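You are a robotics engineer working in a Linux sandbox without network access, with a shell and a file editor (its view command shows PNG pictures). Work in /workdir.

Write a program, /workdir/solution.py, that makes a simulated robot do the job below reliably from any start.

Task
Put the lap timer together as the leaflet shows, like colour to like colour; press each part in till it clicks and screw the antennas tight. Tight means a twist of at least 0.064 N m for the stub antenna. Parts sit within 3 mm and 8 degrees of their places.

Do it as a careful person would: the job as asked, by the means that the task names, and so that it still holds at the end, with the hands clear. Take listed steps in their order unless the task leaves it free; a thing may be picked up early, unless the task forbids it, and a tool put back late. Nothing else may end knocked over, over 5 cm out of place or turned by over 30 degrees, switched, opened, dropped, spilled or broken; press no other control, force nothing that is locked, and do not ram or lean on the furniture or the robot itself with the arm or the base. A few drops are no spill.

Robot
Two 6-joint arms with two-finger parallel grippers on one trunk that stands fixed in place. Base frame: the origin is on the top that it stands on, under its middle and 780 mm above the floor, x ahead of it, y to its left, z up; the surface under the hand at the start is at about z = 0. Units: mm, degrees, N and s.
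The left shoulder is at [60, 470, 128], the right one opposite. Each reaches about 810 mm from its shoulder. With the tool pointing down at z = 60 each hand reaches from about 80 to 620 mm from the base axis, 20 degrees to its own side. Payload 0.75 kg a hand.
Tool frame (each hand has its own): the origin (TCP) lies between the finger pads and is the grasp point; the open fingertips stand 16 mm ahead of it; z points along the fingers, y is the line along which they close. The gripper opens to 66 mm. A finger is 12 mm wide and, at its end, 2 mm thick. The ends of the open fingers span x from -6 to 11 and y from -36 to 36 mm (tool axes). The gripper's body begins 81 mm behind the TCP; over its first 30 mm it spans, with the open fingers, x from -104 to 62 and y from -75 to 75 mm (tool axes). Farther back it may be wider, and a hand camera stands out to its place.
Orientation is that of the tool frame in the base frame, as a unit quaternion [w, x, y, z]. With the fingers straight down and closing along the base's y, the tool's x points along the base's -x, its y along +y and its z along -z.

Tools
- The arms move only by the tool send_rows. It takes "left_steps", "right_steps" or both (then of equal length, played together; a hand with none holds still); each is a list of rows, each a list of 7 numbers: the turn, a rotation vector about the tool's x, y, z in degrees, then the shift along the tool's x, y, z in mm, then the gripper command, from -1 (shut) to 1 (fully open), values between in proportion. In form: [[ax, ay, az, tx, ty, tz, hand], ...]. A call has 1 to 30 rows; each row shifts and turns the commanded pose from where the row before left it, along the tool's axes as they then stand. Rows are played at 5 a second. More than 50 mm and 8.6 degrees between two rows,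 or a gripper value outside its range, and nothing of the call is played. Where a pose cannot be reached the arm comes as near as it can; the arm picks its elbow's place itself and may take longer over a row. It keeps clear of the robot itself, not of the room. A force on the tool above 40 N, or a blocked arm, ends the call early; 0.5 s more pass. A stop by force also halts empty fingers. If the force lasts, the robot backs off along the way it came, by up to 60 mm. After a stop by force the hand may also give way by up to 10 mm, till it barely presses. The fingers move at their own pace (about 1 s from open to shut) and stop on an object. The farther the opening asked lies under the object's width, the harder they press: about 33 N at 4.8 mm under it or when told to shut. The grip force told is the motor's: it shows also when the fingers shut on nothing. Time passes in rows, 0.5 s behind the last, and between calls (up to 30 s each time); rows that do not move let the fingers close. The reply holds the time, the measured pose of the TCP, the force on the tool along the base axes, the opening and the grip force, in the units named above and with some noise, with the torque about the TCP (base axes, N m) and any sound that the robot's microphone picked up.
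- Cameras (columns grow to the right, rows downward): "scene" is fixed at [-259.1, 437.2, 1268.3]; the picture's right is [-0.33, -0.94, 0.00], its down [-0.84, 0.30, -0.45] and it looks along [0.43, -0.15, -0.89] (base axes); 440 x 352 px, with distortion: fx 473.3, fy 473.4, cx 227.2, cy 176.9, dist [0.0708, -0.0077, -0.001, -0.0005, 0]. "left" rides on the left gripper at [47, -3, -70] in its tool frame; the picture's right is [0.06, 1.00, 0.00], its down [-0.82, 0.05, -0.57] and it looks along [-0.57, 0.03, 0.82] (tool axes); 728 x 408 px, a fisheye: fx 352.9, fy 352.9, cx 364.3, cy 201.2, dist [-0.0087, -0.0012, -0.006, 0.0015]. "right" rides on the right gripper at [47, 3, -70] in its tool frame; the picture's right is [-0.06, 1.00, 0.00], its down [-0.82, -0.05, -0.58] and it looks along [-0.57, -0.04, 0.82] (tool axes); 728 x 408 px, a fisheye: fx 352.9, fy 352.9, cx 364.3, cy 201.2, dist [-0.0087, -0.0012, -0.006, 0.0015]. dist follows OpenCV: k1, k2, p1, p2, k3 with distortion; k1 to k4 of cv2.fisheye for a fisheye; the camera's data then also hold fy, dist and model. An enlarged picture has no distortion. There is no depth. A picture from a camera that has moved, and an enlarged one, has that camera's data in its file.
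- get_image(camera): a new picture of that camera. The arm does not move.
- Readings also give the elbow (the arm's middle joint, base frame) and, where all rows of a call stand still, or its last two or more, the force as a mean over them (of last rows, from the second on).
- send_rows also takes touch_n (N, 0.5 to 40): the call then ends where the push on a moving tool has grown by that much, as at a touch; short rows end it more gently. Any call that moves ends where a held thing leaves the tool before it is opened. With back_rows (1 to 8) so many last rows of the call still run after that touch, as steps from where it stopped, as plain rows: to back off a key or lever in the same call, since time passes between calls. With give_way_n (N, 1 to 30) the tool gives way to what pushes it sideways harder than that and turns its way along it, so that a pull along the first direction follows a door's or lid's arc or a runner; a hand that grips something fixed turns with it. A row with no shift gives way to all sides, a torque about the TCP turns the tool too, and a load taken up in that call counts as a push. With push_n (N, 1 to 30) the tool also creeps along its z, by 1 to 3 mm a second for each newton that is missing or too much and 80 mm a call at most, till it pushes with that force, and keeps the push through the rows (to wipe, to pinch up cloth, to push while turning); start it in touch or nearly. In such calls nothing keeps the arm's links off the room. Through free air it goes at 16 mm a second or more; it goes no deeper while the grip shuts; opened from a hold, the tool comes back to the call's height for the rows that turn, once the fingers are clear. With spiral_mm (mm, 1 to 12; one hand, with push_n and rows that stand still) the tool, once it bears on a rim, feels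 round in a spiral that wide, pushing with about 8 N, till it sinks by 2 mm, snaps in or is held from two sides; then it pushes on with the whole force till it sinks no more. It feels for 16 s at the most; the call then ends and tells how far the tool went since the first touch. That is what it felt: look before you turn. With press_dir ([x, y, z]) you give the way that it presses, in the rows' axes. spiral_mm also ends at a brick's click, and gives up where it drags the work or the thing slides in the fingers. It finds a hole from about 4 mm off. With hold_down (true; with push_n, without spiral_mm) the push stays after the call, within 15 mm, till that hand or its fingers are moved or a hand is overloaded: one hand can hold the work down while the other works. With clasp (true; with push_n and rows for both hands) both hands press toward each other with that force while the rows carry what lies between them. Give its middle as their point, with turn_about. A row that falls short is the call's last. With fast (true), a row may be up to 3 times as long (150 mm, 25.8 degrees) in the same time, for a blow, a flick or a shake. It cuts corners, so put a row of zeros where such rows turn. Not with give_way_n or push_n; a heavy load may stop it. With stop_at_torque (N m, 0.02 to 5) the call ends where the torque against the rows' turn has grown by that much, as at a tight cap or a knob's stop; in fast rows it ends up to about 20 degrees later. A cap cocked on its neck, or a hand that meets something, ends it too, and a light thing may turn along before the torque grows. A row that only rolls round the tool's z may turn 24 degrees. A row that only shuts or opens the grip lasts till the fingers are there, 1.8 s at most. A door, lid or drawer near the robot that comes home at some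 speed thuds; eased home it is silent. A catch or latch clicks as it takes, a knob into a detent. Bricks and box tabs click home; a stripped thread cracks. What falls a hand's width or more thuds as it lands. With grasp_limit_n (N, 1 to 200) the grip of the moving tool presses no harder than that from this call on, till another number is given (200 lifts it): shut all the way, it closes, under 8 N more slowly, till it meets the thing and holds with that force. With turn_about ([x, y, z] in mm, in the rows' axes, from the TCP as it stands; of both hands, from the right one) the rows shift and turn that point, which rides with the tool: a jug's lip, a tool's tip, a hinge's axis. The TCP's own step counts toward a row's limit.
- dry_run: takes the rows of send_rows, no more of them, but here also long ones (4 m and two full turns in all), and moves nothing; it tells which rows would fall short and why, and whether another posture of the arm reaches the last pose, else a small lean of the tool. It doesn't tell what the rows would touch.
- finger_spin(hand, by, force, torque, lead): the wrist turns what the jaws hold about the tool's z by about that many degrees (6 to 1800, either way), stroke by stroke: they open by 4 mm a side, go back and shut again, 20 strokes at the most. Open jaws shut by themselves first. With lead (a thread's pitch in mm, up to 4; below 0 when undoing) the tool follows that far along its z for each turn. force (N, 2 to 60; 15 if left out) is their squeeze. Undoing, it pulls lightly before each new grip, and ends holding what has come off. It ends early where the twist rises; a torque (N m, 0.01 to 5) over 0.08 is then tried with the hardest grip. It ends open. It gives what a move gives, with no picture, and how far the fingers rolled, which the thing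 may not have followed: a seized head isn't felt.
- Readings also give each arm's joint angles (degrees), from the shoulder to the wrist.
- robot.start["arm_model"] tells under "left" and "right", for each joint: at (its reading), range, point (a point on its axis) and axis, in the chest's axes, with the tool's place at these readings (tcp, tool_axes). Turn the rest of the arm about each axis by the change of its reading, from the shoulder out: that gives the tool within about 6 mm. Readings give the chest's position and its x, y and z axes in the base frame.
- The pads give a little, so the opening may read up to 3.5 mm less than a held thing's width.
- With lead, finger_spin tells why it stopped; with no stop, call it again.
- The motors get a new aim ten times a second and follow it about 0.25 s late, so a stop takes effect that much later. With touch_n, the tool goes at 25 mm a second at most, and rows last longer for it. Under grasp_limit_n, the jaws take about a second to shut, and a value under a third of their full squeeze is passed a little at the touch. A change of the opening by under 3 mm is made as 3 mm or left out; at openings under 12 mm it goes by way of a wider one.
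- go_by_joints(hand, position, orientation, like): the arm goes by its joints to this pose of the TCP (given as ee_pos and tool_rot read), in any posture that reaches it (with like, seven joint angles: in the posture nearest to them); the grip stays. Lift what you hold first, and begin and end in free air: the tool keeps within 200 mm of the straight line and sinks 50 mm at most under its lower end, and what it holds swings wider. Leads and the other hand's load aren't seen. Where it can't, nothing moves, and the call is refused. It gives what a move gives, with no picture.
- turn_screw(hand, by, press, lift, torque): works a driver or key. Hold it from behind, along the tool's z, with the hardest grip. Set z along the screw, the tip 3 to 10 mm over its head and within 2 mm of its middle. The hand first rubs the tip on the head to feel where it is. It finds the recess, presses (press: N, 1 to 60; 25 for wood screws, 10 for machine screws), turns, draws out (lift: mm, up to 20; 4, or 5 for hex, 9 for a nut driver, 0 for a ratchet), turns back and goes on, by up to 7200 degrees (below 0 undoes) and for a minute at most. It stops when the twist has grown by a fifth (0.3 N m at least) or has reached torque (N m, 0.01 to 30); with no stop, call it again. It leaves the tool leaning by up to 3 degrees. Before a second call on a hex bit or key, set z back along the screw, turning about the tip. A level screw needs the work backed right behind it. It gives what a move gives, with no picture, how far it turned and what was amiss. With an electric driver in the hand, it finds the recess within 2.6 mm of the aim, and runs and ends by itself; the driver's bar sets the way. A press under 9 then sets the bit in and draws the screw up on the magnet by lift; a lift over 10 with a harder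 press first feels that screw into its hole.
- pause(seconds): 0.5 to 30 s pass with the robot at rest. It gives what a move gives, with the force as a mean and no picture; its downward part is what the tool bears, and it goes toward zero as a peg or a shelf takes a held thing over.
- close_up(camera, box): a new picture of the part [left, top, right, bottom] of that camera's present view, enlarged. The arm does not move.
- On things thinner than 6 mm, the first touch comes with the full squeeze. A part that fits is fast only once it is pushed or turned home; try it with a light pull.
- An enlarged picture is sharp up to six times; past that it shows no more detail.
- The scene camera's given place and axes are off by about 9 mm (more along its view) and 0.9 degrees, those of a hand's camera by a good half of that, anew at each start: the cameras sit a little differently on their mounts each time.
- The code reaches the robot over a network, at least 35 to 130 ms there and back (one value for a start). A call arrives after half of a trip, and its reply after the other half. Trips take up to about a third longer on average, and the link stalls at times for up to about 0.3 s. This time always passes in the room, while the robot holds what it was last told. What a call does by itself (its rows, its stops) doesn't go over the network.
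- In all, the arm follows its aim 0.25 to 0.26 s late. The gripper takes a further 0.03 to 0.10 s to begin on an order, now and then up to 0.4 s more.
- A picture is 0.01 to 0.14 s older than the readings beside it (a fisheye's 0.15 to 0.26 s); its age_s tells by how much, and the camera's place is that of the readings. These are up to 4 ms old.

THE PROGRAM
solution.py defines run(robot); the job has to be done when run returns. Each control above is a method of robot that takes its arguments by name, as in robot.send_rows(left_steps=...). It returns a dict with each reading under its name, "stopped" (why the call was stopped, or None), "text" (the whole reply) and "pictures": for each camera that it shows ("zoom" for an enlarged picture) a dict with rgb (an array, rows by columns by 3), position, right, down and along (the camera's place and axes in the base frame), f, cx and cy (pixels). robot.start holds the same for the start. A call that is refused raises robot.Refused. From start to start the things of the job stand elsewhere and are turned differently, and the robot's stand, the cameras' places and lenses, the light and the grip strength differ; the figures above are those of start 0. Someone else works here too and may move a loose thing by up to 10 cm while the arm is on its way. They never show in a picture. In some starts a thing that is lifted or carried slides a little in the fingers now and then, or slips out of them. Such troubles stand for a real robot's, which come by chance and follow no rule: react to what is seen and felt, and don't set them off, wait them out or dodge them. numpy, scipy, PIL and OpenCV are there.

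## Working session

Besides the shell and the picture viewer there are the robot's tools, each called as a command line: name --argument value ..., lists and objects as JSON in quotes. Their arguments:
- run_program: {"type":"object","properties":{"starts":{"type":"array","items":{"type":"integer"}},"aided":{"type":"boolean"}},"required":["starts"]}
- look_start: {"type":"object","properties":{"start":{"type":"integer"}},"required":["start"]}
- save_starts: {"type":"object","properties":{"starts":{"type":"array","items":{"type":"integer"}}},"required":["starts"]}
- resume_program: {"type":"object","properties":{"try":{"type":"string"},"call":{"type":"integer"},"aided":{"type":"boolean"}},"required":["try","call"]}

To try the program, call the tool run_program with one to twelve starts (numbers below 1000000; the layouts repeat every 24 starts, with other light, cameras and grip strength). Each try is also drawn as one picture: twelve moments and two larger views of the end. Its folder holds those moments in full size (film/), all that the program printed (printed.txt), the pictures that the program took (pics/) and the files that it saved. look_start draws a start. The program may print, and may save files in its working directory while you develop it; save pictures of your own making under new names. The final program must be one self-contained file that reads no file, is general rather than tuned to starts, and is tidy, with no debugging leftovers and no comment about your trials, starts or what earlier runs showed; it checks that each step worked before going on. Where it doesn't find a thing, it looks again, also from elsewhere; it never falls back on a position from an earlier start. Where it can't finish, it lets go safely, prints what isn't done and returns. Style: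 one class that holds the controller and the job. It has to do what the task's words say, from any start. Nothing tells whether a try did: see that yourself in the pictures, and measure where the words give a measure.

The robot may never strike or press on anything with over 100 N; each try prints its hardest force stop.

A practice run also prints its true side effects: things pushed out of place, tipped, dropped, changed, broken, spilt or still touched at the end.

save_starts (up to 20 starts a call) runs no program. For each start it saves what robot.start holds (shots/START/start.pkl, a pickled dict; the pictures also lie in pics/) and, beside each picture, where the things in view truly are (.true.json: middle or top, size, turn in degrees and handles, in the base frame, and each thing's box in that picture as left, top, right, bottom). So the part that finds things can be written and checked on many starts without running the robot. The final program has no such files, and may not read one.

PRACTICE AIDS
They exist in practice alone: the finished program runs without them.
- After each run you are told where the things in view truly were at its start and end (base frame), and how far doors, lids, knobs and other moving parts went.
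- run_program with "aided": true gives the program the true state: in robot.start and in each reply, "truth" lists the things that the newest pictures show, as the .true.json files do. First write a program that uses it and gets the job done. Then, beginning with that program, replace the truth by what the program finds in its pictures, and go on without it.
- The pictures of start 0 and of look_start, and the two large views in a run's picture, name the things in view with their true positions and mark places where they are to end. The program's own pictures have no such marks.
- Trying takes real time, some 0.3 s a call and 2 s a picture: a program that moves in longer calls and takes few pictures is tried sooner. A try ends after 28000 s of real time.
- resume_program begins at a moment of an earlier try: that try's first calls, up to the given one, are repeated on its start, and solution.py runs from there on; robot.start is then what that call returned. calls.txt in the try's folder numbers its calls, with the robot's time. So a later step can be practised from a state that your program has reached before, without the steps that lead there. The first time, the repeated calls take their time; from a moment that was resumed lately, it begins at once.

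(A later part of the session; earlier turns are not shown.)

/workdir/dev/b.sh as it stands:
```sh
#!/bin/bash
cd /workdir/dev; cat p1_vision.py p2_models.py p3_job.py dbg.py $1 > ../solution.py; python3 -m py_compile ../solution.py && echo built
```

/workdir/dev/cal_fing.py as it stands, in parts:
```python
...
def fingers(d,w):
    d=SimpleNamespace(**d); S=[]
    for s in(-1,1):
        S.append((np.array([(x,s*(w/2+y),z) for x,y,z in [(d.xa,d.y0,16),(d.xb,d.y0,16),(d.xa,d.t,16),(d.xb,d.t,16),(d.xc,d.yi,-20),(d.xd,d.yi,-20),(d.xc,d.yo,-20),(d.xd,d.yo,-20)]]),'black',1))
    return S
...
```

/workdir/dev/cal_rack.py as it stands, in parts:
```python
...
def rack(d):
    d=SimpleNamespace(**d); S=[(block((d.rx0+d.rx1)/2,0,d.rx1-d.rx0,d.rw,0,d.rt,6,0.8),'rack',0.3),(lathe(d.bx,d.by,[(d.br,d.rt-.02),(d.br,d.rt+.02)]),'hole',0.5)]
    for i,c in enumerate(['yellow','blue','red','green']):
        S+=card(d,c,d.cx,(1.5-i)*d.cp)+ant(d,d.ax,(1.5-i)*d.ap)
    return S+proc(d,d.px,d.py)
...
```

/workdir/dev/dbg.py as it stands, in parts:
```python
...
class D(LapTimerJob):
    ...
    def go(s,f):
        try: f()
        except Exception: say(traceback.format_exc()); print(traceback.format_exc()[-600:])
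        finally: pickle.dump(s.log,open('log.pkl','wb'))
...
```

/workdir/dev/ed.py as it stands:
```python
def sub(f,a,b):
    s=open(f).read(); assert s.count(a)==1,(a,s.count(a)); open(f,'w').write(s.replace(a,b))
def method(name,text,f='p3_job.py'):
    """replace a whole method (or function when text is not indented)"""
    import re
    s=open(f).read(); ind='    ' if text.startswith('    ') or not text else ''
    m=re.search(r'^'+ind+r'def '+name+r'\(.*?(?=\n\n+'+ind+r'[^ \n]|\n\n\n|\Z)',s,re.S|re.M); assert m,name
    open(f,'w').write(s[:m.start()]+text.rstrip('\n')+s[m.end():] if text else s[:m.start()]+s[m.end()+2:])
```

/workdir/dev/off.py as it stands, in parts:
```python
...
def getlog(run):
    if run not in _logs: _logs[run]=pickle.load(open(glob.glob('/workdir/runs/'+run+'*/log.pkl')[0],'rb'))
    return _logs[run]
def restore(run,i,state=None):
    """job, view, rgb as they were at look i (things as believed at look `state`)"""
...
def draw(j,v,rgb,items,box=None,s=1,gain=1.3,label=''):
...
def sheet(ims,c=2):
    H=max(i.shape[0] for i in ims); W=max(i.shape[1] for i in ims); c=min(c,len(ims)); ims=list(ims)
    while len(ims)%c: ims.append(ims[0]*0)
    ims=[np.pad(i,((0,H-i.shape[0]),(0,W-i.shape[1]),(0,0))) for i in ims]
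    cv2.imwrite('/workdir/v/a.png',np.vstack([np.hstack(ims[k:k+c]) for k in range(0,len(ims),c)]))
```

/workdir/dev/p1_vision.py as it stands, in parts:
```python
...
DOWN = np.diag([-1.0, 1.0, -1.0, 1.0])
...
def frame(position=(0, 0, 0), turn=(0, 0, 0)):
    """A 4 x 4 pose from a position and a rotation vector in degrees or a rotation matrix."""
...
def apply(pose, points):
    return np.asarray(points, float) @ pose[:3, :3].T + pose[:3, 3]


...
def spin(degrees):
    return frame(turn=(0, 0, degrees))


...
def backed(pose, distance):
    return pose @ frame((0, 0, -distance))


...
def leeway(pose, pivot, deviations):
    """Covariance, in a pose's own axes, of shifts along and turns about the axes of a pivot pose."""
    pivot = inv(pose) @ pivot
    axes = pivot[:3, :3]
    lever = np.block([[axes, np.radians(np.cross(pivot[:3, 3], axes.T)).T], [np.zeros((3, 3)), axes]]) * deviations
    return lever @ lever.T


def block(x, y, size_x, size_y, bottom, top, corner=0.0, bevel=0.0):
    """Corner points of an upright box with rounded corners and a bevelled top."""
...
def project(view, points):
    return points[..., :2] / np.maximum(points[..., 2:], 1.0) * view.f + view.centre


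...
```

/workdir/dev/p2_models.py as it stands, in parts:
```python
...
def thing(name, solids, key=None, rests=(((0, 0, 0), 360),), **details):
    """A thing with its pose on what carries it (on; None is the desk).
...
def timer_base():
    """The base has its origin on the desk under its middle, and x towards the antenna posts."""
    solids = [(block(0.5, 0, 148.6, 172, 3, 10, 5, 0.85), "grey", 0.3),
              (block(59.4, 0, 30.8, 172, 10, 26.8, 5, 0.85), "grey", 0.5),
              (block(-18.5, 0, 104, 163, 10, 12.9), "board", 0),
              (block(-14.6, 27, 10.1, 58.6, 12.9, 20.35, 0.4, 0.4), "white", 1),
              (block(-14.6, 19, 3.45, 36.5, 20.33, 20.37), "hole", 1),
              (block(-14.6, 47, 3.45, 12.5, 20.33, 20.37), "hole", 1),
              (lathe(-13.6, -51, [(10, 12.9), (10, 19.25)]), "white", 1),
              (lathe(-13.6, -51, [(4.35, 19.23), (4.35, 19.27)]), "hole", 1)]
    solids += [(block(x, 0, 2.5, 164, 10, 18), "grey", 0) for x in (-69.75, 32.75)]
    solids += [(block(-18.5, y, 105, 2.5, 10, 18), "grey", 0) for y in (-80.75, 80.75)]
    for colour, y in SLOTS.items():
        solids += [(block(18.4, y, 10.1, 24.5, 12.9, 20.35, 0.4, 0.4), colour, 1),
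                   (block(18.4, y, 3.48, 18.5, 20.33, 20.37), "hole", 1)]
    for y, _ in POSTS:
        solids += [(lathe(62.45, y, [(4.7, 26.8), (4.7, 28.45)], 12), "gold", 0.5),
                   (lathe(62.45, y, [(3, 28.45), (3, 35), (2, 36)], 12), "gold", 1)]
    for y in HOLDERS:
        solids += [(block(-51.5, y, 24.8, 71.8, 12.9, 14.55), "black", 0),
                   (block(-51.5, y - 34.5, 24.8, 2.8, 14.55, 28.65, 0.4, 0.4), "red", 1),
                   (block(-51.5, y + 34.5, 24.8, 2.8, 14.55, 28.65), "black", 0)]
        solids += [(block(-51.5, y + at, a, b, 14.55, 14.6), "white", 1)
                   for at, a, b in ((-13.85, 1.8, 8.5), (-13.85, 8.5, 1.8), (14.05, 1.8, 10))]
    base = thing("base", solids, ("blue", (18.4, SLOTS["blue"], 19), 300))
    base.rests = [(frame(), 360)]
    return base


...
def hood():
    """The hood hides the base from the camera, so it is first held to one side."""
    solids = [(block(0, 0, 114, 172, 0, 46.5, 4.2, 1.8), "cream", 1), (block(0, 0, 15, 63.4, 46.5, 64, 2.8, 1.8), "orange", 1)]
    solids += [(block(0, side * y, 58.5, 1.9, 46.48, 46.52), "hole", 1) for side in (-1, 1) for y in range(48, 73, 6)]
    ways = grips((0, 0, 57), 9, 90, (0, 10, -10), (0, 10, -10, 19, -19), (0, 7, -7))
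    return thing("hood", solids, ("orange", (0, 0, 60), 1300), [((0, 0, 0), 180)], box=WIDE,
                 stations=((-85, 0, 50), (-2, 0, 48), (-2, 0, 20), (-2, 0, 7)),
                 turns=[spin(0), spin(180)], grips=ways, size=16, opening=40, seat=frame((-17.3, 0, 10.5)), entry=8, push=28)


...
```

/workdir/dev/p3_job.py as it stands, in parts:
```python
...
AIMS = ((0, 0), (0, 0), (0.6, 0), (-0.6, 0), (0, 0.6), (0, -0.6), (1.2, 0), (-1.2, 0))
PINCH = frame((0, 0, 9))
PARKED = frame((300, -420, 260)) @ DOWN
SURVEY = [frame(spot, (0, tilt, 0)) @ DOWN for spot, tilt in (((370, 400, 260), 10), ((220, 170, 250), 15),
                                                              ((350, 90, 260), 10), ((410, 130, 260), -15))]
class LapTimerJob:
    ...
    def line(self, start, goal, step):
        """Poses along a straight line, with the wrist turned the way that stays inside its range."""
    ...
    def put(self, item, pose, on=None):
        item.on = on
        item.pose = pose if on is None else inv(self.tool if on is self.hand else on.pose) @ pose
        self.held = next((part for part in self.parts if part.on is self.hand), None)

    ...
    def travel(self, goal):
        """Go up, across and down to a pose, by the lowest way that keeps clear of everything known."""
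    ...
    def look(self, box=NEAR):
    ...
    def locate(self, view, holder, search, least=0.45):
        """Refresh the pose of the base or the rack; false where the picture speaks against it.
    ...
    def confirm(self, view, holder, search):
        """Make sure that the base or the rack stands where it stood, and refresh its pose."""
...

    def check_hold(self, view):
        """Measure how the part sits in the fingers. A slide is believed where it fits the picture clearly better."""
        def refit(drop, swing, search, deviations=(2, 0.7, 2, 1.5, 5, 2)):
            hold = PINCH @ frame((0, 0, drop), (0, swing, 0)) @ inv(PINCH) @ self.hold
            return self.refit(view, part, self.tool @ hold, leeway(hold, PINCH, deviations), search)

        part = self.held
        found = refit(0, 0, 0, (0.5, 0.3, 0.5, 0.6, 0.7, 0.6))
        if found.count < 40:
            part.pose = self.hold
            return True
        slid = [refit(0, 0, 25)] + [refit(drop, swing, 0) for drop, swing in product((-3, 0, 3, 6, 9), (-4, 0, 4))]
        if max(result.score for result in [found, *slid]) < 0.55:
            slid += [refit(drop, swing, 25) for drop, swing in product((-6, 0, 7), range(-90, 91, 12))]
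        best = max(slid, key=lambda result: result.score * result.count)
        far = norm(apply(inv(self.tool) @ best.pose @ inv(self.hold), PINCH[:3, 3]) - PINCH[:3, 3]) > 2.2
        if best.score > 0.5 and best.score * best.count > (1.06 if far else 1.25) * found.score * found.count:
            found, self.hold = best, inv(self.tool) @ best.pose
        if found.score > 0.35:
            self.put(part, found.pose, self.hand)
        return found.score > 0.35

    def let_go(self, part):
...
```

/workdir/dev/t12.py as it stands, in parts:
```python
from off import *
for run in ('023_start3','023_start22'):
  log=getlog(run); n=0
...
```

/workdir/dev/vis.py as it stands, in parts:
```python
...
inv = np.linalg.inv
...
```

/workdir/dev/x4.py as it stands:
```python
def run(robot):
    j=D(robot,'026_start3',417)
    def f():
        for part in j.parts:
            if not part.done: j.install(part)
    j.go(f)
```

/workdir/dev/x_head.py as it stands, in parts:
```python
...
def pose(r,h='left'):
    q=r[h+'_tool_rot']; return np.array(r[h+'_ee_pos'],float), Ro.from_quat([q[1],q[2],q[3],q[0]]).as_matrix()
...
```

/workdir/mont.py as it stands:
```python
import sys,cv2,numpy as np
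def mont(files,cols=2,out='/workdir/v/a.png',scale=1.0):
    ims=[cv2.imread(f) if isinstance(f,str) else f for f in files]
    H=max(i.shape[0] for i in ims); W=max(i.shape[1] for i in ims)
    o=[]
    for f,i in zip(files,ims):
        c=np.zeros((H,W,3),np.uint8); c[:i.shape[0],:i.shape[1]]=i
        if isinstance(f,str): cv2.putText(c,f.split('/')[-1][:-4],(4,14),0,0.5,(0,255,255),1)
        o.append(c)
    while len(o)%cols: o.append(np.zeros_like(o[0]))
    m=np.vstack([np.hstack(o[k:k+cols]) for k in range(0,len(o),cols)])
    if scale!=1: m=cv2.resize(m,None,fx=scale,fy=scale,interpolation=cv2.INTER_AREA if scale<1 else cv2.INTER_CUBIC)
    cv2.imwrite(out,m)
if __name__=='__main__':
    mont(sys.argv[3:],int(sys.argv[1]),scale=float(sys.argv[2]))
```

```bash
cd /workdir/dev; cat > /tmp/e.py <<'EOF'
import sys; sys.path.insert(0,'/workdir/dev')
from ed import *
f='p3_job.py'; m='p2_models.py'
method('check_hold','''    def check_hold(self, view):
        """Measure how the part sits in the fingers. A slide is believed where it fits the picture clearly better."""
        def refit(drop, swing, search, deviations=(2, 0.7, 2, 1.5, 5, 2)):
            hold = PINCH @ frame((0, 0, drop), (0, swing, 0)) @ inv(PINCH) @ self.hold
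            return self.refit(view, part, self.tool @ hold, leeway(hold, PINCH, deviations), search)

        part = self.held
        found = refit(0, 0, 0, (0.5, 0.3, 0.5, 0.6, 0.7, 0.6))
        if found.count < 40:
            part.pose = self.hold
            return True
        best = found
        for enough, *starts in SLIDES:
            if best.score < enough:
                best = max([best, *(refit(*start) for start in product(*starts))], key=lambda f: f.score * f.count)
        drop = apply(inv(self.tool) @ best.pose @ inv(self.hold), PINCH[:3, 3])[2] - PINCH[2, 3]
        if best.score > 0.5 and best.score * best.count > (1.06 if drop > 2 else 1.25) * found.score * found.count:
            found, self.hold = best, inv(self.tool) @ best.pose
        if found.score > 0.35:
            self.put(part, found.pose, self.hand)
        return found.score > 0.35
''')
sub(f,"PINCH = frame((0, 0, 9))\n","""PINCH = frame((0, 0, 9))
SLIDES = ((0.93, (0, 3, 6, 9), (0,), (0,)), (0.72, (-4, 0, 4, 8), (-4, 4), (0,)), (0.55, (-6, 0, 7), range(-96, 97, 12), (25,)))
""")
EOF
python3 /tmp/e.py; ./b.sh x4.py
```

```text
built
```

resume_program --try "026_start3" --call 417

```text
start 3: the program ran to its end; ended at 553 s after 35 calls; force stops 0; side effects: lt hood is still touched; picture: runs/030_start3/film.png
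truly, at the start (base frame, mm): red receiver card middle [193.0, 42.0, 24.0], turned -90.0 degrees; yellow receiver card middle [193.0, 134.0, 24.0], turned -90.0 degrees; green receiver card middle [193.0, -4.0, 24.0], turned -90.0 degrees; blue receiver card middle [193.0, 88.0, 24.0], turned -90.0 degrees; processor card middle [238.0, 107.0, 24.0], turned -90.0 degrees; round beeper middle [173.0, 225.0, 11.0], turned -142.0 degrees; purple cell middle [436.0, 25.0, 9.0], turned 46.0 degrees; purple cell middle [149.0, 311.0, 9.0], turned -76.0 degrees; timer hood middle [327.0, 485.0, 32.0], turned -167.0 degrees; stub antenna middle [353.0, 134.0, 39.0], turned -90.0 degrees; stub antenna middle [353.0, 88.0, 39.0], turned -90.0 degrees; stub antenna middle [353.0, 42.0, 39.0], turned -90.0 degrees; stub antenna middle [353.0, -4.0, 39.0], turned -90.0 degrees; timer parts rack middle [272.0, 65.0, 10.0], turned -90.0 degrees; timer base middle [297.0, 290.0, 18.0], turned -90.0 degrees; flight battery middle [367.0, -250.0, 19.0], turned -90.0 degrees
truly, at the end (base frame, mm): red receiver card middle [315.0, 347.0, 31.0], turned -90.0 degrees; yellow receiver card middle [315.0, 309.0, 32.0], turned -90.0 degrees; green receiver card middle [314.0, 272.0, 32.0], turned -90.0 degrees; blue receiver card middle [315.0, 233.0, 32.0], turned -90.0 degrees; timer hood middle [284.0, 289.0, 62.0], turned 90.0 degrees; stub antenna middle [353.0, 135.0, 39.0], turned -90.0 degrees; stub antenna middle [353.0, 89.0, 39.0], turned -90.0 degrees; stub antenna middle [353.0, 43.0, 39.0], turned -90.0 degrees; stub antenna middle [352.0, -3.0, 39.0], turned -90.0 degrees; timer base middle [297.0, 290.0, 18.0], turned -90.0 degrees; timer parts rack middle [271.0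, 66.0, 10.0], turned -90.0 degrees; spare motor middle [312.0, -453.0, 20.0], turned -35.0 degrees; spare motor middle [305.0, -497.0, 20.0], turned -110.0 degrees; flight battery middle [367.0, -350.0, 19.0], turned -90.0 degrees; teal battery's plug middle [367.0, -392.0, 5.0], turned -90.0 degrees; spare parts tray middle [277.0, -505.0, 9.0], turned -90.0 degrees
on.py", line 1257, in go
    try: f()
         ~^^
  File "solution.py", line 1271, in f
    if not part.done: j.install(part)
                      ~~~~~~~~~^^^^^^
  File "solution.py", line 1250, in install
    try: return super().install(p)
                ~~~~~~~~~~~~~~~^^^
  File "solution.py", line 1145, in install
    self.set_on_post(part) if part.threaded else self.press_in(part)
                                                 ~~~~~~~~~~~~~^^^^^^
  File "solution.py", line 1082, in press_in
    raise RuntimeError(f"the {part.name} did not click")
RuntimeError: the hood did not click
```

```bash
cd /workdir/dev; sed -i 's/print(traceback.format_exc()\[-600:\])/print(traceback.format_exc()[-150:])/' dbg.py; cat > l.sh <<'EOF'
#!/bin/bash
grep -v '^  File\|^ *[a-z~]*\^\|~~\|^Traceback\|^    \(try\|return\|self\|raise\|if \|o=\|t=\|say\|turn\)' /workdir/runs/$1*/dbg.txt | tr -s ' ' | sed 's/\[ /[/g; s/ \]/]/g' | cut -c1-${2:-170}
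EOF
chmod +x l.sh; ./l.sh 030;  python3 -c "
from off import *
log=getlog('030_start3'); n=len(log)
ims=[]
for i in (n-3,n-1):
    j,v,rgb=restore('030_start3',i); j.confirm(v,j.base,0); j.check_hold(v); ims.append(draw(j,v,rgb,[j.base,j.hood],box=(0,0,728,480),s=0.85,gain=1,label='p%d'%i))
sheet(ims,2)"
```

```text
===== hood #417 p0
 travelled 3s #418 t 505.2 tool [197.1 292.5 130. 0.1 0.2 -90.5] F [1.62, -2.17, -3.13] T [-0.05, -0.07, 0.0] w 15.2 elb 514.0
 p0 base 0.75 196 [300.5 292.1 -0.8] lean [-0.4 -1.] rise -1.0 
 held 0.74 0.86/5 SLID[0.6 -0.2 7.3 -0.2 -0.1 -0.2] [-1.4 0. -72.2 0.2 -0.2 90.2] miss [-84.7 0.6 39.8]
 p1 base 0.00 0 [300.5 292.1 -0.8] lean [-0.4 -1.] rise -1.0 
 held 0.86 0.87/5 [-1.4 0.1 -72.1 0.2 -0.2 90.2] miss [0.4 -0.1 48.7]
 p2 base 0.00 0 [300.5 292.1 -0.8] lean [-0.4 -1.] rise -1.0 
 held 0.87 0.87/5 [-1.4 0.1 -72.1 0.2 -0.2 90.2] miss [-0.1 0.3 21.]
 p3 base 0.74 47 [300.5 292.1 -0.8] lean [-0.4 -1.] rise -1.0 
 held 0.87 0.87/5 [-1.4 0.1 -72.1 0.2 -0.2 90.2] miss [-1.8 -0.9 7.4]
 peck from [0. -0.8 1.3] #432
 p4 base 0.68 52 [300.4 292.6 -0.5] lean [-0. -0.8] rise -0.5 
 held 0.87 0.87/5 [-1.3 -0.1 -72.1 0.1 -0.2 90.1] miss [1.2 0.5 -1.8]
 peck from [0.3 -0.3 1.9] #437
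 p5 base 0.77 54 [300.5 292.6 -0.4] lean [-0. -0.7] rise -0.5 
 held 0.86 0.86/5 [-1.5 -0.5 -72.1 -0.1 0.2 90.1] miss [1.6 -0. -1.8]
 peck from [0.7 0.3 1.] #445
 p6 base 0.81 49 [300.5 292.6 -0.4] lean [-0. -0.7] rise -0.5 
 held 0.87 0.87/5 [-1.8 -1. -72.1 -0.2 0.8 89.9] miss [2. 0.3 -2.2]
 before #447 t 539.4 tool [285.9 291.4 88.5 0.1 -0.3 -90.4] F [-0.3, -0.6, 7.6] T [0.24, 0.48, -0.11] w 15.2 elb 454.2
 ! call 448 ["stopped in row 24: touch"]
 pushed #449 t 546.8 tool [285.4 290.1 77.8 0.2 -3.7 -90.3] F [-0.96, 0.56, 4.68] T [0.01, 0.25, -0.08] w 16.0 elb 456.0
 before #449 t 546.8 tool [285.4 290.1 77.8 0.2 -3.7 -90.3] F [-0.96, 0.56, 4.68] T [0.01, 0.25, -0.08] w 16.0 elb 456.0
 ! call 450 ["stopped in row 11: touch"]
 pushed #451 t 551.0 tool [285.1 290.1 78. 0.2 -3.7 -90.3] F [-3.82, 2.77, 1.42] T [-0.14, 0.05, -0.08] w 16.0 elb 456.0
TROUBLE the hood did not click
RuntimeError: the hood did not click
```

View /workdir/v/a.png

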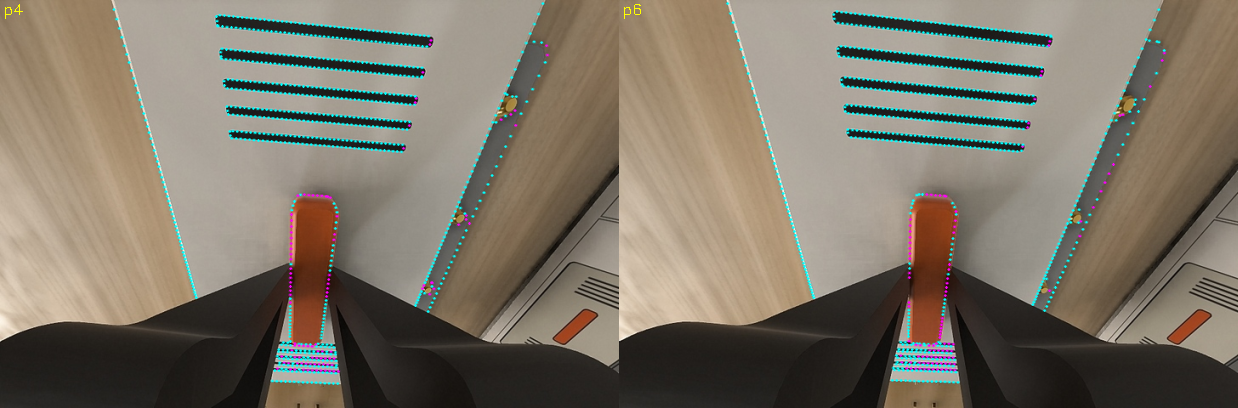

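```bash
cd /workdir/dev; cat > x5.py <<'EOF'
def run(robot):
    j=D(robot,'025_start3',400)
    def f():
        for x,y,yaw,p in ((-20,0,0,35),(-20,0,-90,35),(-20,0,90,35),(-20,0,0,0)):
            j.grip=1.0
            j.travel(backed(j.base.pose@frame((x,y,15))@spin(yaw)@DOWN@frame(turn=(0,p,0))@frame((-30,0,0)),110)); v=j.look(); j.locate(v,j.base,40)
        j.look()
    j.go(f)
EOF
./b.sh x5.py; ls /workdir/runs/012_start3 | head -20; grep -i "hood" /workdir/runs/012_start3/printed.txt | head
```

```text
built
calls.txt
film
film.png
log.pkl
p000.png
p001.png
p002.png
p003.png
p004.png
p005.png
p006.png
p007.png
p008.png
p009.png
p010.png
p011.png
p012.png
p013.png
p014.png
p015.png
===== hood 89
```

resume_program --try "025_start3" --call 400

```text
start 3: the program ran to its end; ended at 504 s after 13 calls; force stops 0; side effects: none; picture: runs/031_start3/film.png
truly, at the start (base frame, mm): red receiver card middle [193.0, 42.0, 24.0], turned -90.0 degrees; yellow receiver card middle [193.0, 134.0, 24.0], turned -90.0 degrees; green receiver card middle [193.0, -4.0, 24.0], turned -90.0 degrees; blue receiver card middle [193.0, 88.0, 24.0], turned -90.0 degrees; processor card middle [238.0, 107.0, 24.0], turned -90.0 degrees; round beeper middle [173.0, 225.0, 11.0], turned -142.0 degrees; purple cell middle [436.0, 25.0, 9.0], turned 46.0 degrees; purple cell middle [149.0, 311.0, 9.0], turned -76.0 degrees; timer hood middle [327.0, 485.0, 32.0], turned -167.0 degrees; stub antenna middle [353.0, 134.0, 39.0], turned -90.0 degrees; stub antenna middle [353.0, 88.0, 39.0], turned -90.0 degrees; stub antenna middle [353.0, 42.0, 39.0], turned -90.0 degrees; stub antenna middle [353.0, -4.0, 39.0], turned -90.0 degrees; timer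 parts rack middle [272.0, 65.0, 10.0], turned -90.0 degrees; timer base middle [297.0, 290.0, 18.0], turned -90.0 degrees; flight battery middle [367.0, -250.0, 19.0], turned -90.0 degrees
truly, at the end (base frame, mm): red receiver card middle [315.0, 347.0, 31.0], turned -90.0 degrees; yellow receiver card middle [315.0, 309.0, 32.0], turned -90.0 degrees; green receiver card middle [314.0, 272.0, 32.0], turned -90.0 degrees; blue receiver card middle [315.0, 233.0, 32.0], turned -90.0 degrees; processor card middle [280.0, 317.0, 31.0], turned -90.0 degrees; round beeper middle [283.0, 239.0, 23.0], turned -123.0 degrees; purple cell middle [245.0, 329.0, 23.0], turned -90.0 degrees; purple cell middle [245.0, 251.0, 23.0], turned -90.0 degrees; timer hood middle [327.0, 485.0, 32.0], turned -167.0 degrees; stub antenna middle [353.0, 135.0, 39.0], turned -90.0 degrees; stub antenna middle [353.0, 89.0, 39.0], turned -90.0 degrees; stub antenna middle [353.0, 43.0, 39.0], turned -90.0 degrees; stub antenna middle [352.0, -3.0, 39.0], turned -90.0 degrees; timer base middle [297.0, 290.0, 18.0], turned -90.0 degrees; spare motor middle [312.0, -453.0, 20.0], turned -35.0 degrees; timer parts rack middle [271.0, 66.0, 10.0], turned -90.0 degrees
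```

```bash
cd /workdir/dev; grep -A8 "===== hood" ../runs/012_start3/printed.txt | cut -c1-200; python3 -c "
from off import *
ims=[]
for i in (0,1):
    j,v,rgb=restore('031_start3',i); j.locate(v,j.base,40); im=draw(j,v,rgb,[],s=0.95,gain=1.7,label='p%d'%i)
    P=inv(v.camera)@j.base.pose
    for pts,c in ((block(-18.5,0,105,164,18,18.01),(0,0,255)),(block(-17.3,0,114,172,10,10.01),(0,255,0))):
        q=project(v,apply(P,pts[[0,1,3,2,0]]))
        for a,b in zip(q,q[1:]):
            for u in np.linspace(a,b,30): cv2.circle(im,(int(u[0]*.95*8),int(u[1]*.95*8)),8,c,-1,cv2.LINE_AA,3)
    ims.append(im)
sheet(ims,2)"
```

```text
===== hood 89
part 0.816793893129771 [327.82 485.94   0.54  -0.48   0.28 -78.44]
part 0.803122594515084 [328.17 485.69   0.48  -0.61   0.33 -78.43]
   settle [-0.73 -2.41 -6.61 -0.14  0.2   0.21]
   settle [ 0.47  1.39  0.09 -0.09 -0.15  0.21]
   settle [-0.03 -0.61  1.39  0.14 -0.12 -0.36]
   settle [-0.33  0.39  0.19 -0.12  0.19 -0.02]
gripped t 306.0 tool [329.   485.6   67.19   0.1   -0.21  11.59] F [0.2, -0.2, -0.2] [-0.25, -0.04, -0.33] T [0.01, -0.19, 0.01] w 15.2 33.0
up t 308.7 tool [329.   485.9  149.69   0.33   0.25  11.82] F [1.2, 0.0, -5.5] [0.82, 0.37, -4.92] T [0.07, -0.22, 0.0] w 15.2 33.1
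```

View /workdir/v/a.png

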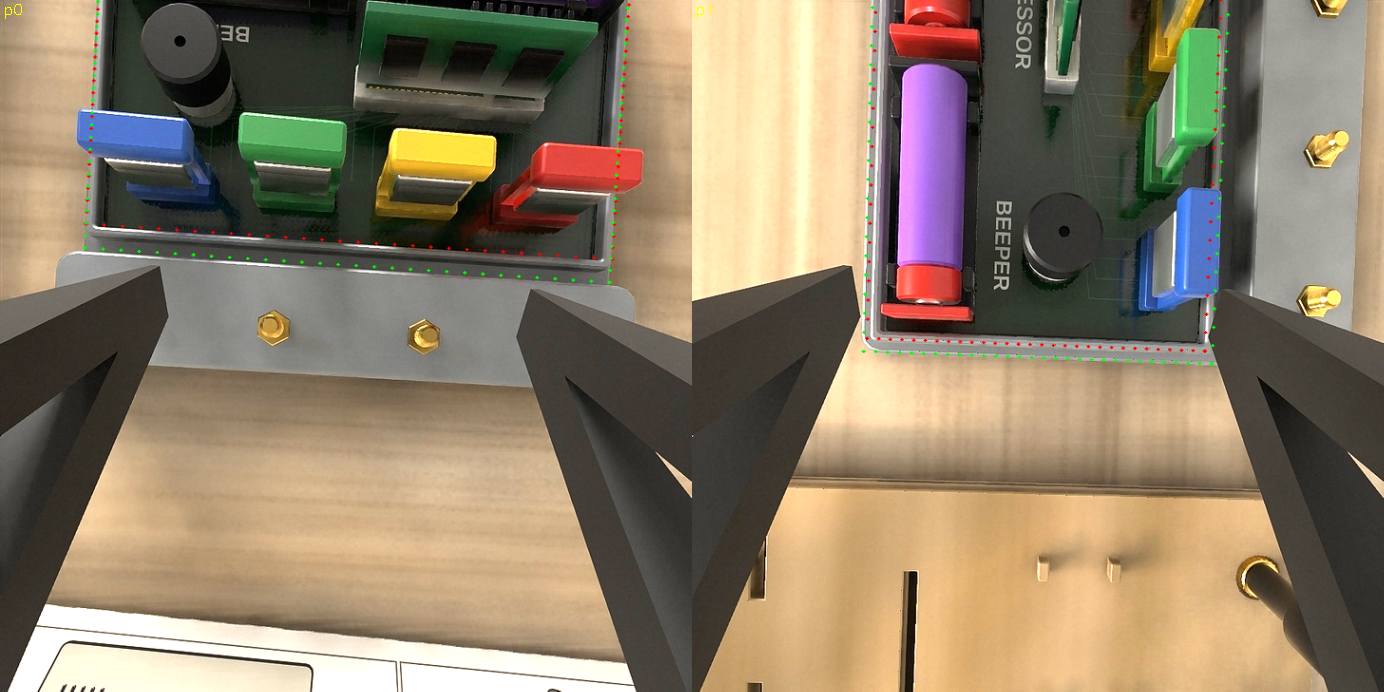

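```bash
cd /workdir/dev; cat > /tmp/e.py <<'EOF'
import sys; sys.path.insert(0,'/workdir/dev')
from ed import *
f='p3_job.py'; m='p2_models.py'
sub(m,'''so it is first held to one side."""''','''so it is first held to one side. It goes on corner first."""''')
sub(m,'''    return thing("hood", solids,''','''    path = [frame((out, out, height), (2, -3, 0)) for out, height in ((-2.5, 8), (-2.5, 1.2), (1.8, 1.2))] + [frame((1, 1, -4.5))]
    return thing("hood", solids,''')
sub(m,"((-85, 0, 50), (-2, 0, 48), (-2, 0, 20), (-2, 0, 7)),","((-85, 0, 52), (-2, 0, 50), (-2, 0, 22), (-3, 0, 7)), path=path,")
sub(m,"entry=8, push=28","entry=6, push=28")
sub(m,'''[(block(x, 0, 2.5, 164, 10, 18), "grey", 0) for x in (-69.75, 32.75)]''','''[(block(x, 0, 3, 166, 10, 16.5), "grey", 0) for x in (-69.8, 35.2)]''')
sub(m,'''[(block(-18.5, y, 105, 2.5, 10, 18), "grey", 0) for y in (-80.75, 80.75)]''','''[(block(-17.3, y, 108, 3, 10, 16.5), "grey", 0) for y in (-81.5, 81.5)]''')
sub(m,"block(-18.5, 0, 104, 163, 10, 12.9)","block(-17.3, 0, 104, 163, 10, 12.9)")
EOF
python3 /tmp/e.py; ./b.sh x4.py
```

```text
built
```

resume_program --try "026_start3" --call 417

```text
start 3: the program ran to its end; ended at 900 s after 235 calls; force stops 0; side effects: none; picture: runs/032_start3/film.png
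truly, at the start (base frame, mm): red receiver card middle [193.0, 42.0, 24.0], turned -90.0 degrees; yellow receiver card middle [193.0, 134.0, 24.0], turned -90.0 degrees; green receiver card middle [193.0, -4.0, 24.0], turned -90.0 degrees; blue receiver card middle [193.0, 88.0, 24.0], turned -90.0 degrees; processor card middle [238.0, 107.0, 24.0], turned -90.0 degrees; round beeper middle [173.0, 225.0, 11.0], turned -142.0 degrees; purple cell middle [436.0, 25.0, 9.0], turned 46.0 degrees; purple cell middle [149.0, 311.0, 9.0], turned -76.0 degrees; timer hood middle [327.0, 485.0, 32.0], turned -167.0 degrees; stub antenna middle [353.0, 134.0, 39.0], turned -90.0 degrees; stub antenna middle [353.0, 88.0, 39.0], turned -90.0 degrees; stub antenna middle [353.0, 42.0, 39.0], turned -90.0 degrees; stub antenna middle [353.0, -4.0, 39.0], turned -90.0 degrees; timer parts rack middle [272.0, 65.0, 10.0], turned -90.0 degrees; timer base middle [297.0, 290.0, 18.0], turned -90.0 degrees; flight battery middle [367.0, -250.0, 19.0], turned -90.0 degrees
truly, at the end (base frame, mm): red receiver card middle [314.0, 350.0, 31.0], turned -89.0 degrees; yellow receiver card middle [314.0, 312.0, 32.0], turned -89.0 degrees; green receiver card middle [314.0, 275.0, 32.0], turned -89.0 degrees; blue receiver card middle [315.0, 236.0, 32.0], turned -89.0 degrees; timer hood middle [280.0, 292.0, 43.0], turned 91.0 degrees; stub antenna middle [358.0, 359.0, 63.0], turned -74.0 degrees; stub antenna middle [358.0, 315.0, 63.0], turned -73.0 degrees; stub antenna middle [359.0, 271.0, 63.0], turned -92.0 degrees; stub antenna middle [352.0, -2.0, 39.0], turned -90.0 degrees; timer parts rack middle [271.0, 67.0, 10.0], turned -90.0 degrees; spare motor middle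 [312.0, -453.0, 20.0], turned -35.0 degrees; anticlockwise spare propeller middle [482.0, -191.0, 4.0], turned -90.0 degrees; spare motor middle [305.0, -497.0, 20.0], turned -110.0 degrees; flight battery middle [367.0, -350.0, 19.0], turned -90.0 degrees; teal battery's plug middle [367.0, -392.0, 5.0], turned -90.0 degrees; spare parts tray middle [277.0, -505.0, 9.0], turned -90.0 degrees
 File "solution.py", line 777, in confirm
    raise RuntimeError(f"the {holder.name} is not where it was")
RuntimeError: the rack is not where it was
```

```bash
cd /workdir/dev; ./l.sh 032 | tail -n +5 | head -90
```

```text
 p1 base 0.00 0 [300.4 292.1 -0.8] lean [-0.4 -1.] rise -1.0 
 held 0.87 0.87/5 [-1.4 0.1 -72.1 0.2 -0.2 90.2] miss [0.6 -0.6 50.9]
 p2 base 0.08 37 [300.4 292.1 -0.8] lean [-0.4 -1.] rise -1.0 
 held 0.87 0.87/5 [-1.4 0.1 -72.1 0.2 -0.2 90.2] miss [-2.3 0.7 21.]
 p3 base 0.70 53 [300.1 292.4 -0.5] lean [-0.1 -1.] rise -0.7 
 held 0.87 0.87/5 [-1.4 0.1 -72.1 0.2 -0.2 90.2] miss [-1.6 -0.4 7.9]
 peck from [-3.3 -2.5 8.] #433
 p4 base 0.88 59 [300.1 292.3 -0.5] lean [-0.1 -0.9] rise -0.7 
 held 0.86 0.86/5 [-1.5 -0.1 -72.1 0.2 0. 90.2] miss [0.2 1.1 -3.7]
 before #437 t 529.7 tool [283.4 292.4 85. -0.4 -0. -90.9] F [-4.5, 2.2, -2.7] T [-0.12, -0.18, -0.05] w 15.2 elb 453.1
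 ! call 438 ['heard: snap', "stopped in row 12: touch"]
 pushed #439 t 534.7 tool [281.5 291.2 82.4 -0.5 -0.5 -91.] F [-5.82, 3.03, 1.49] T [-0.15, -0.35, -0.01] w 15.2 elb 453.1
 p5 base 0.84 359 [300. 293.1 -0.8] lean [-0.2 -1.1] rise -0.8 
 seat 0.92 886 [-17.4 0. 10.5 0. 0.2 0.] off 0.1
===== antenna #443 p6
 grip cost 0 tool [352.7 137.5 72.5 0. 0. -46.4] open 34 0.1s
 travelled 4s #444 t 543.3 tool [354.2 138.3 135.1 0.1 -0.7 -46.5] F [-4.32, 4.88, -1.62] T [-0.16, -0.15, -0.04] w 34.4 elb 356.9
 p6 rack 0.73 235 [273.2 70.8 -1.1] lean [-0.8 -1.1] rise -1.7 
 p6 sight 0.87 169 [79.5 68.5 3.8 -0.2 0.1 0.]
 p7 rack 0.83 206 [273.6 71.3 -1.4] lean [-0.6 -1.4] rise -0.8 
 p7 sight 0.91 239 [79.6 68.3 2.8 -0.1 0.4 -0.]
 p8 rack 0.81 197 [273.4 71.5 -1.6] lean [-0.6 -1.7] rise -0.9 
 p8 sight 0.91 271 [79.6 68.3 2.8 0.1 0.4 -0.]
 grip #451 t 549.8 tool [355. 138. 69. -0.2 0.1 -46.3] F [-1.46, 1.04, 2.13] T [-0.1, -0.03, -0.01] w 14.4 elb 341.0
 travelled 6s #455 t 556.0 tool [362.5 357.5 133.3 -0. 0.1 -15.6] F [-0.13, 0.49, 1.87] T [-0.04, 0.14, 0.03] w 14.4 elb 455.2
 p9 base 0.79 137 [298.4 292.8 -0.8] lean [-0.1 -1.8] rise 0.3 
 held 0.90 0.95/5 [0.3 -0.3 -66.2 -0.2 0.5 45.] miss [2.2 -0.7 32.1]
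 p10 base 0.79 122 [298.2 292.6 -0.9] lean [-0. -1.9] rise 0.4 
 held 0.88 0.97/5 [0.4 -0.3 -66.3 -0.2 0.5 45.] miss [0.5 -0.1 15.3]
 p11 base 0.82 117 [298. 292.6 -0.9] lean [0. -2.] rise 0.6 
 held 0.91 0.96/5 [0.4 -0.3 -66.3 -0.2 0.5 45.] miss [0.9 0.1 7.5]
 peck from [-0.5 0.4 1.5] #461
 p12 base 0.84 100 [298.1 292.9 -0.9] lean [0.1 -2.] rise 0.5 
 held 0.90 0.97/5 [0.5 0.1 -66.3 0.2 0.3 45.] miss [-0.6 0.2 -5.2]
 before #463 t 563.1 tool [360.1 357.7 97.1 0.4 -0.4 -15.9] F [1.9, -1.8, 4.3] T [0.06, 0.29, -0.01] w 14.4 elb 450.2
 ! call 464 ["stopped in row 3: touch"]
 pushed #465 t 565.9 tool [359.6 357.6 97.2 0.4 -0.4 -16.] F [-2.95, 1.24, -2.03] T [-0.11, -0.16, 0.04] w 14.4 elb 450.2
 travelled 3s #470 t 574.6 tool [362.6 356.3 144.5 -0.3 -0.5 -21.8] F [3.01, -1.36, 1.83] T [0.12, 0.12, -0.03] w 24.4 elb 455.9
 p13 base 0.72 153 [298.8 293.1 -0.8] lean [0.1 -2.] rise 0.6 
 p13 sight 0.88 220 [62.1 66.1 30.4 0.2 -0.6 30.]
 p14 base 0.85 144 [298.1 293.3 -0.8] lean [-0. -1.9] rise 0.8 
 p14 sight 0.93 269 [62. 66.1 30.5 0.3 -0.5 30.]
 p15 base 0.93 128 [297.9 292.9 -0.9] lean [-0. -2.] rise 0.4 
 p15 sight 0.98 353 [61.9 66.1 31.3 0.1 -0.7 30.]
 p16 base 0.94 135 [297.7 292.9 -0.9] lean [0. -1.9] rise 0.5 
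 p16 sight 0.99 347 [61.9 66.2 31.4 0.1 -0.7 30.]
 stroke (220, 12, 18, 0.05) 220 False w 14.8 T [0.0, -0.08, 0.02] [359.5 357.8 99.8 1. 0.]
 stroke (220, 12, 18, 0.05) 220 False w 14.8 T [0.01, 0.13, 0.01] [359.6 358.4 100.3 1.3 0.]
 stroke (220, 12, 18, 0.05) 219 False w 14.8 T [0.01, 0.17, 0.07] [359.5 357.9 100.9 1.5 -0.1]
 stroke (220, 12, 18, 0.05) 220 False w 14.8 T [-0.11, -0.19, 0.04] [359.4 358.5 101.2 1.5 0.]
 ! call 499 ['stopped in row 15: the torque grew by the amount asked']
 stroke (220, 12, 18, 0.05) 156 True w 14.8 T [-0.03, 0.16, -0.08] [359.6 359.8 101.3 1. -0.7]
 ! call 503 ['stopped in row 13: the torque grew by the amount asked']
 stroke (40, 2, 28, 0.09) 20 True w 14.8 T [-0.05, 0.17, -0.09] [359.5 358. 101.4 0.6 -1.]
 p17 base 0.77 158 [299.1 293.9 -0.9] lean [0.1 -2.] rise 0.1 
 seat 0.93 213 [62.3 66.1 27.9 0.4 -0.8 0.] off 0.3
===== antenna #508 p18
 grip cost 0 tool [353.5 92.3 72.5 0. 0. -46.6] open 34 0.1s
 travelled 3s #509 t 661.8 tool [353.3 91.7 131.2 0. -0. -46.8] F [-4.65, 6.05, -1.9] T [-0.22, -0.07, 0.03] w 33.6 elb 322.1
 p18 rack 0.71 281 [274.1 71.2 -1.] lean [-0.7 -1.] rise -1.1 
 p18 sight 0.85 169 [79.5 22.8 4. -0.1 0.1 0.]
 p19 rack 0.70 197 [273.4 73.7 -2.2] lean [-0.6 -1.3] rise -0.0 
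 p19 sight 0.89 232 [79.6 22.7 3. 0.2 0.4 -0.]
 p20 rack 0.84 238 [274.7 71. -1.2] lean [-0.4 -1.6] rise -1.0 
 p20 sight 0.91 305 [79.5 22.8 3.1 0.2 0.4 -0.]
 p21 rack 0.83 227 [274.4 71.2 -1.2] lean [-0.4 -1.6] rise -0.9 
 p21 sight 0.91 306 [79.6 22.8 3.1 0.2 0.3 -0.]
 grip #521 t 673.0 tool [354.6 91.9 70.3 0.1 0.4 -46.2] F [2.02, -2.84, 0.08] T [-0.06, -0.14, -0.02] w 14.4 elb 311.9
 travelled 8s #525 t 679.3 tool [360.7 314.4 134.4 0.3 -0.7 -31.3] F [0.02, -0.14, 2.2] T [-0.02, 0.06, 0.03] w 14.4 elb 443.0
 p22 base 0.86 178 [300. 294.9 -0.9] lean [0.3 -1.8] rise 0.5 
 held 0.86 0.89/5 [0.4 -0.2 -67. -0.3 -0.2 45.] miss [-0.3 -1.1 32.2]
 p23 base 0.89 182 [299.5 294.8 -1.] lean [0.4 -1.9] rise 0.4 
 held 0.89 0.93/5 [0.3 -0.2 -67. -0.3 -0.2 45.] miss [0.3 0.7 14.7]
 p24 base 0.90 172 [299.3 294.6 -1.] lean [0.5 -1.9] rise 0.3 
 held 0.93 0.98/5 [0.3 -0.1 -67. -0.3 -0.2 45.] miss [0.5 0.8 7.1]
 peck from [0.3 -0.3 0.7] #533
 p25 base 0.91 169 [299. 294.5 -1.] lean [0.5 -1.9] rise -0.1 
 held 0.95 0.95/1 [0.1 -0.1 -67. -0.2 0. 45.] miss [0.5 -0.4 -0.7]
 p26 base 0.90 166 [299.1 294.5 -1.] lean [0.5 -1.8] rise -0.1 
 held 0.96 0.96/1 [-0. -0.1 -66.9 -0.1 0.1 45.] miss [0. -0.1 -2.9]
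 before #537 t 690.1 tool [362.2 315.4 100.1 -0.1 0.1 -31.] F [-0.1, -0.4, 4.4] T [0.16, 0.21, -0.03] w 14.4 elb 436.9
 ! call 538 ["stopped in row 4: touch"]
 pushed #539 t 693.2 tool [360.7 315.1 97.7 -0. 0.2 -31.1] F [-3.36, 1.5, -2.78] T [-0.04, -0.33, -0.02] w 14.4 elb 436.0
 travelled 3s #544 t 702.5 tool [363.8 314.1 143.7 -0.1 -0.5 -28.4] F [5.04, -2.86, 1.3] T [0.12, 0.18, -0.01] w 24.8 elb 443.9
 p27 base 0.78 206 [300.1 295.2 -0.7] lean [0.4 -1.7] rise 0.8 
 p27 sight 0.93 219 [62.1 21.9 30.5 0.5 -0.6 15.]
 p28 base 0.91 201 [299.3 294.7 -0.8] lean [0.3 -1.7] rise 0.7 
 p28 sight 0.95 272 [62.1 21.9 30.4 0.6 -0.6 15.]
 p29 base 0.94 200 [299.4 294.7 -0.8] lean [0.4 -1.6] rise -0.4 
 p29 sight 0.98 349 [62.1 21.9 30.6 0.5 -0.7 15.]
```

```bash
cd /workdir/dev; ./l.sh 032 | grep "stroke\|seat\|rack" | tail -n +14 | cut -c1-110;  python3 -c "
from off import *
log=getlog('032_start3'); n=len(log)
ims=[]
for i in (6,19,n-2,n-1):
    j,v,rgb=restore('032_start3',i); j.locate(v,j.rack,40,0); ims.append(draw(j,v,rgb,[j.rack],s=0.8,gain=1,label='p%d'%i))
sheet(ims,2)"
```

```text
 p20 rack 0.84 238 [274.7 71. -1.2] lean [-0.4 -1.6] rise -1.0 
 p21 rack 0.83 227 [274.4 71.2 -1.2] lean [-0.4 -1.6] rise -0.9 
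 stroke (220, 12, 18, 0.05) 219 False w 14.8 T [-0.04, 0.17, 0.05] [359.9 314.4 98.8 0.7 -0.3]
 stroke (220, 12, 18, 0.05) 220 False w 14.8 T [0.09, 0.27, 0.05] [359.9 315.5 98.7 0.8 -0.1]
 stroke (220, 12, 18, 0.05) 220 False w 14.8 T [0.09, 0.35, 0.04] [359.4 315.7 98.9 0.7 -0.3]
 stroke (220, 12, 18, 0.05) 219 False w 14.8 T [0.04, 0.28, 0.09] [359.8 316.3 99. 1.1 -0.3]
 stroke (220, 12, 18, 0.05) 164 True w 14.8 T [0.08, 0.01, -0.18] [360. 316.1 99.6 0.4 -0.7]
 stroke (40, 2, 28, 0.09) 8 True w 14.8 T [0.11, -0.07, -0.11] [360.1 316.1 99.6 0. -0.8]
 seat 0.96 210 [62.3 21.9 27.8 0.6 -0.8 0.] off 0.4
 p32 rack 0.76 516 [275.4 71.4 -0.9] lean [-0.7 -0.9] rise -0.7 
 p33 rack 0.83 452 [275.6 71.4 -1.] lean [-0.5 -1.2] rise -0.8 
 p34 rack 0.86 407 [275.7 71.3 -1.1] lean [-0.5 -1.5] rise -0.8 
 stroke (220, 12, 18, 0.05) 220 False w 14.8 T [0.06, -0.04, -0.01] [360. 273. 97.5 0.7 0.8]
 stroke (220, 12, 18, 0.05) 220 False w 14.8 T [0.07, -0.06, 0.04] [360.1 273.4 98.7 0.7 0.9]
 stroke (220, 12, 18, 0.05) 219 False w 14.8 T [0.1, 0.17, 0.04] [360.1 273.4 98.8 0.7 0.6]
 stroke (220, 12, 18, 0.05) 220 False w 14.8 T [-0.02, -0.16, 0.01] [360.3 273.8 99.3 0.9 0.7]
 stroke (220, 12, 18, 0.05) 183 True w 14.8 T [0.14, 0.12, -0.13] [359.7 273.6 99.8 0.8 0.3]
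 stroke (40, 2, 28, 0.09) 7 True w 14.4 T [-0.03, -0.14, -0.05] [359.7 273.4 99.7 0.7 -0.3]
 seat 0.95 208 [62.3 -22.1 27.4 0.6 -0.9 0.] off 0.8
 p45 rack 0.39 573 [275.7 71.3 -1.1] lean [-0.5 -1.2] rise -0.8 FAILED
 p45 seek rack 0.61 [250.8 -15.4 -2.7 0.5 0.2 50.] 1s
TROUBLE the rack is not where it was
RuntimeError: the rack is not where it was
```

View /workdir/v/a.png

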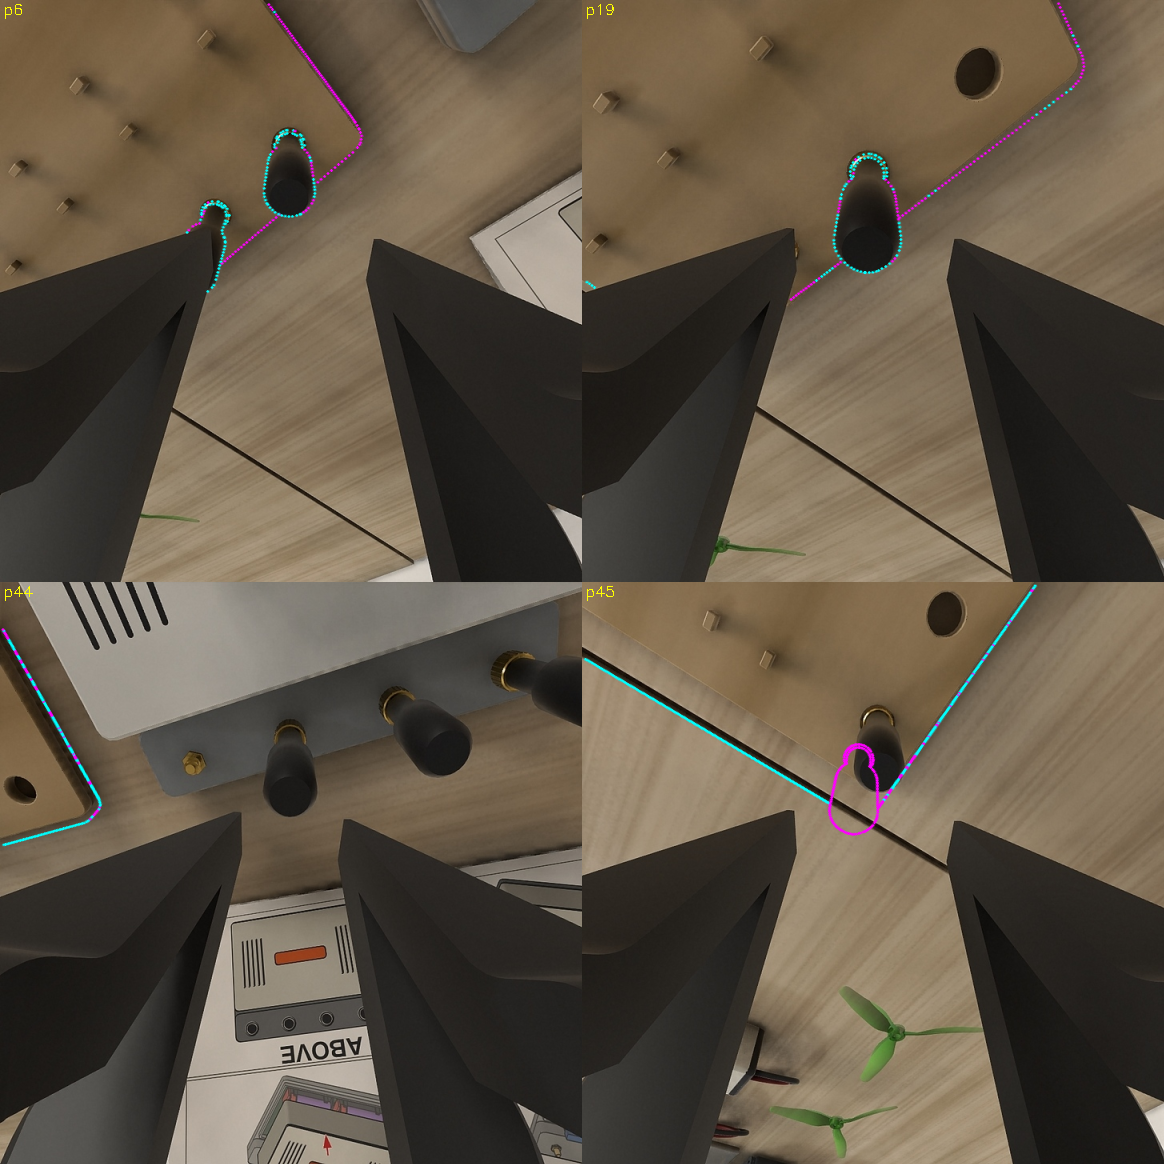

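```bash
cd /workdir/dev; cat > t11.py <<'EOF'
from off import *
ims=[]
for run,i in (('032_start3',32),('023_start3',94),('032_start3',6),('023_start22',62)):
    j,v,rgb=restore(run,i); print(j.locate(v,j.rack,40,0.3))
    xs,ys=np.meshgrid(np.arange(-105,105,0.4),np.arange(100,-100,-0.4))
    P=inv(v.camera)@j.rack.pose; px=project(v,apply(P,np.stack([xs,ys,0*xs+14],-1)))
    im=cv2.convertScaleAbs(cv2.remap(rgb[...,::-1].copy(),px[...,0].astype('f'),px[...,1].astype('f'),1),alpha=1.4)
    for k in range(-100,101,20):
        cv2.line(im,(int((k+105)/.4),0),(int((k+105)/.4),6),(0,255,255)); cv2.putText(im,str(k),(int((k+105)/.4)-10,18),0,0.35,(0,255,255))
        cv2.line(im,(0,int((100-k)/.4)),(6,int((100-k)/.4)),(0,255,255)); cv2.putText(im,str(k),(8,int((100-k)/.4)+4),0,0.35,(0,255,255))
    ims.append(im)
sheet(ims,2)
EOF
python3 t11.py
```

```text
True
True
True
True
```

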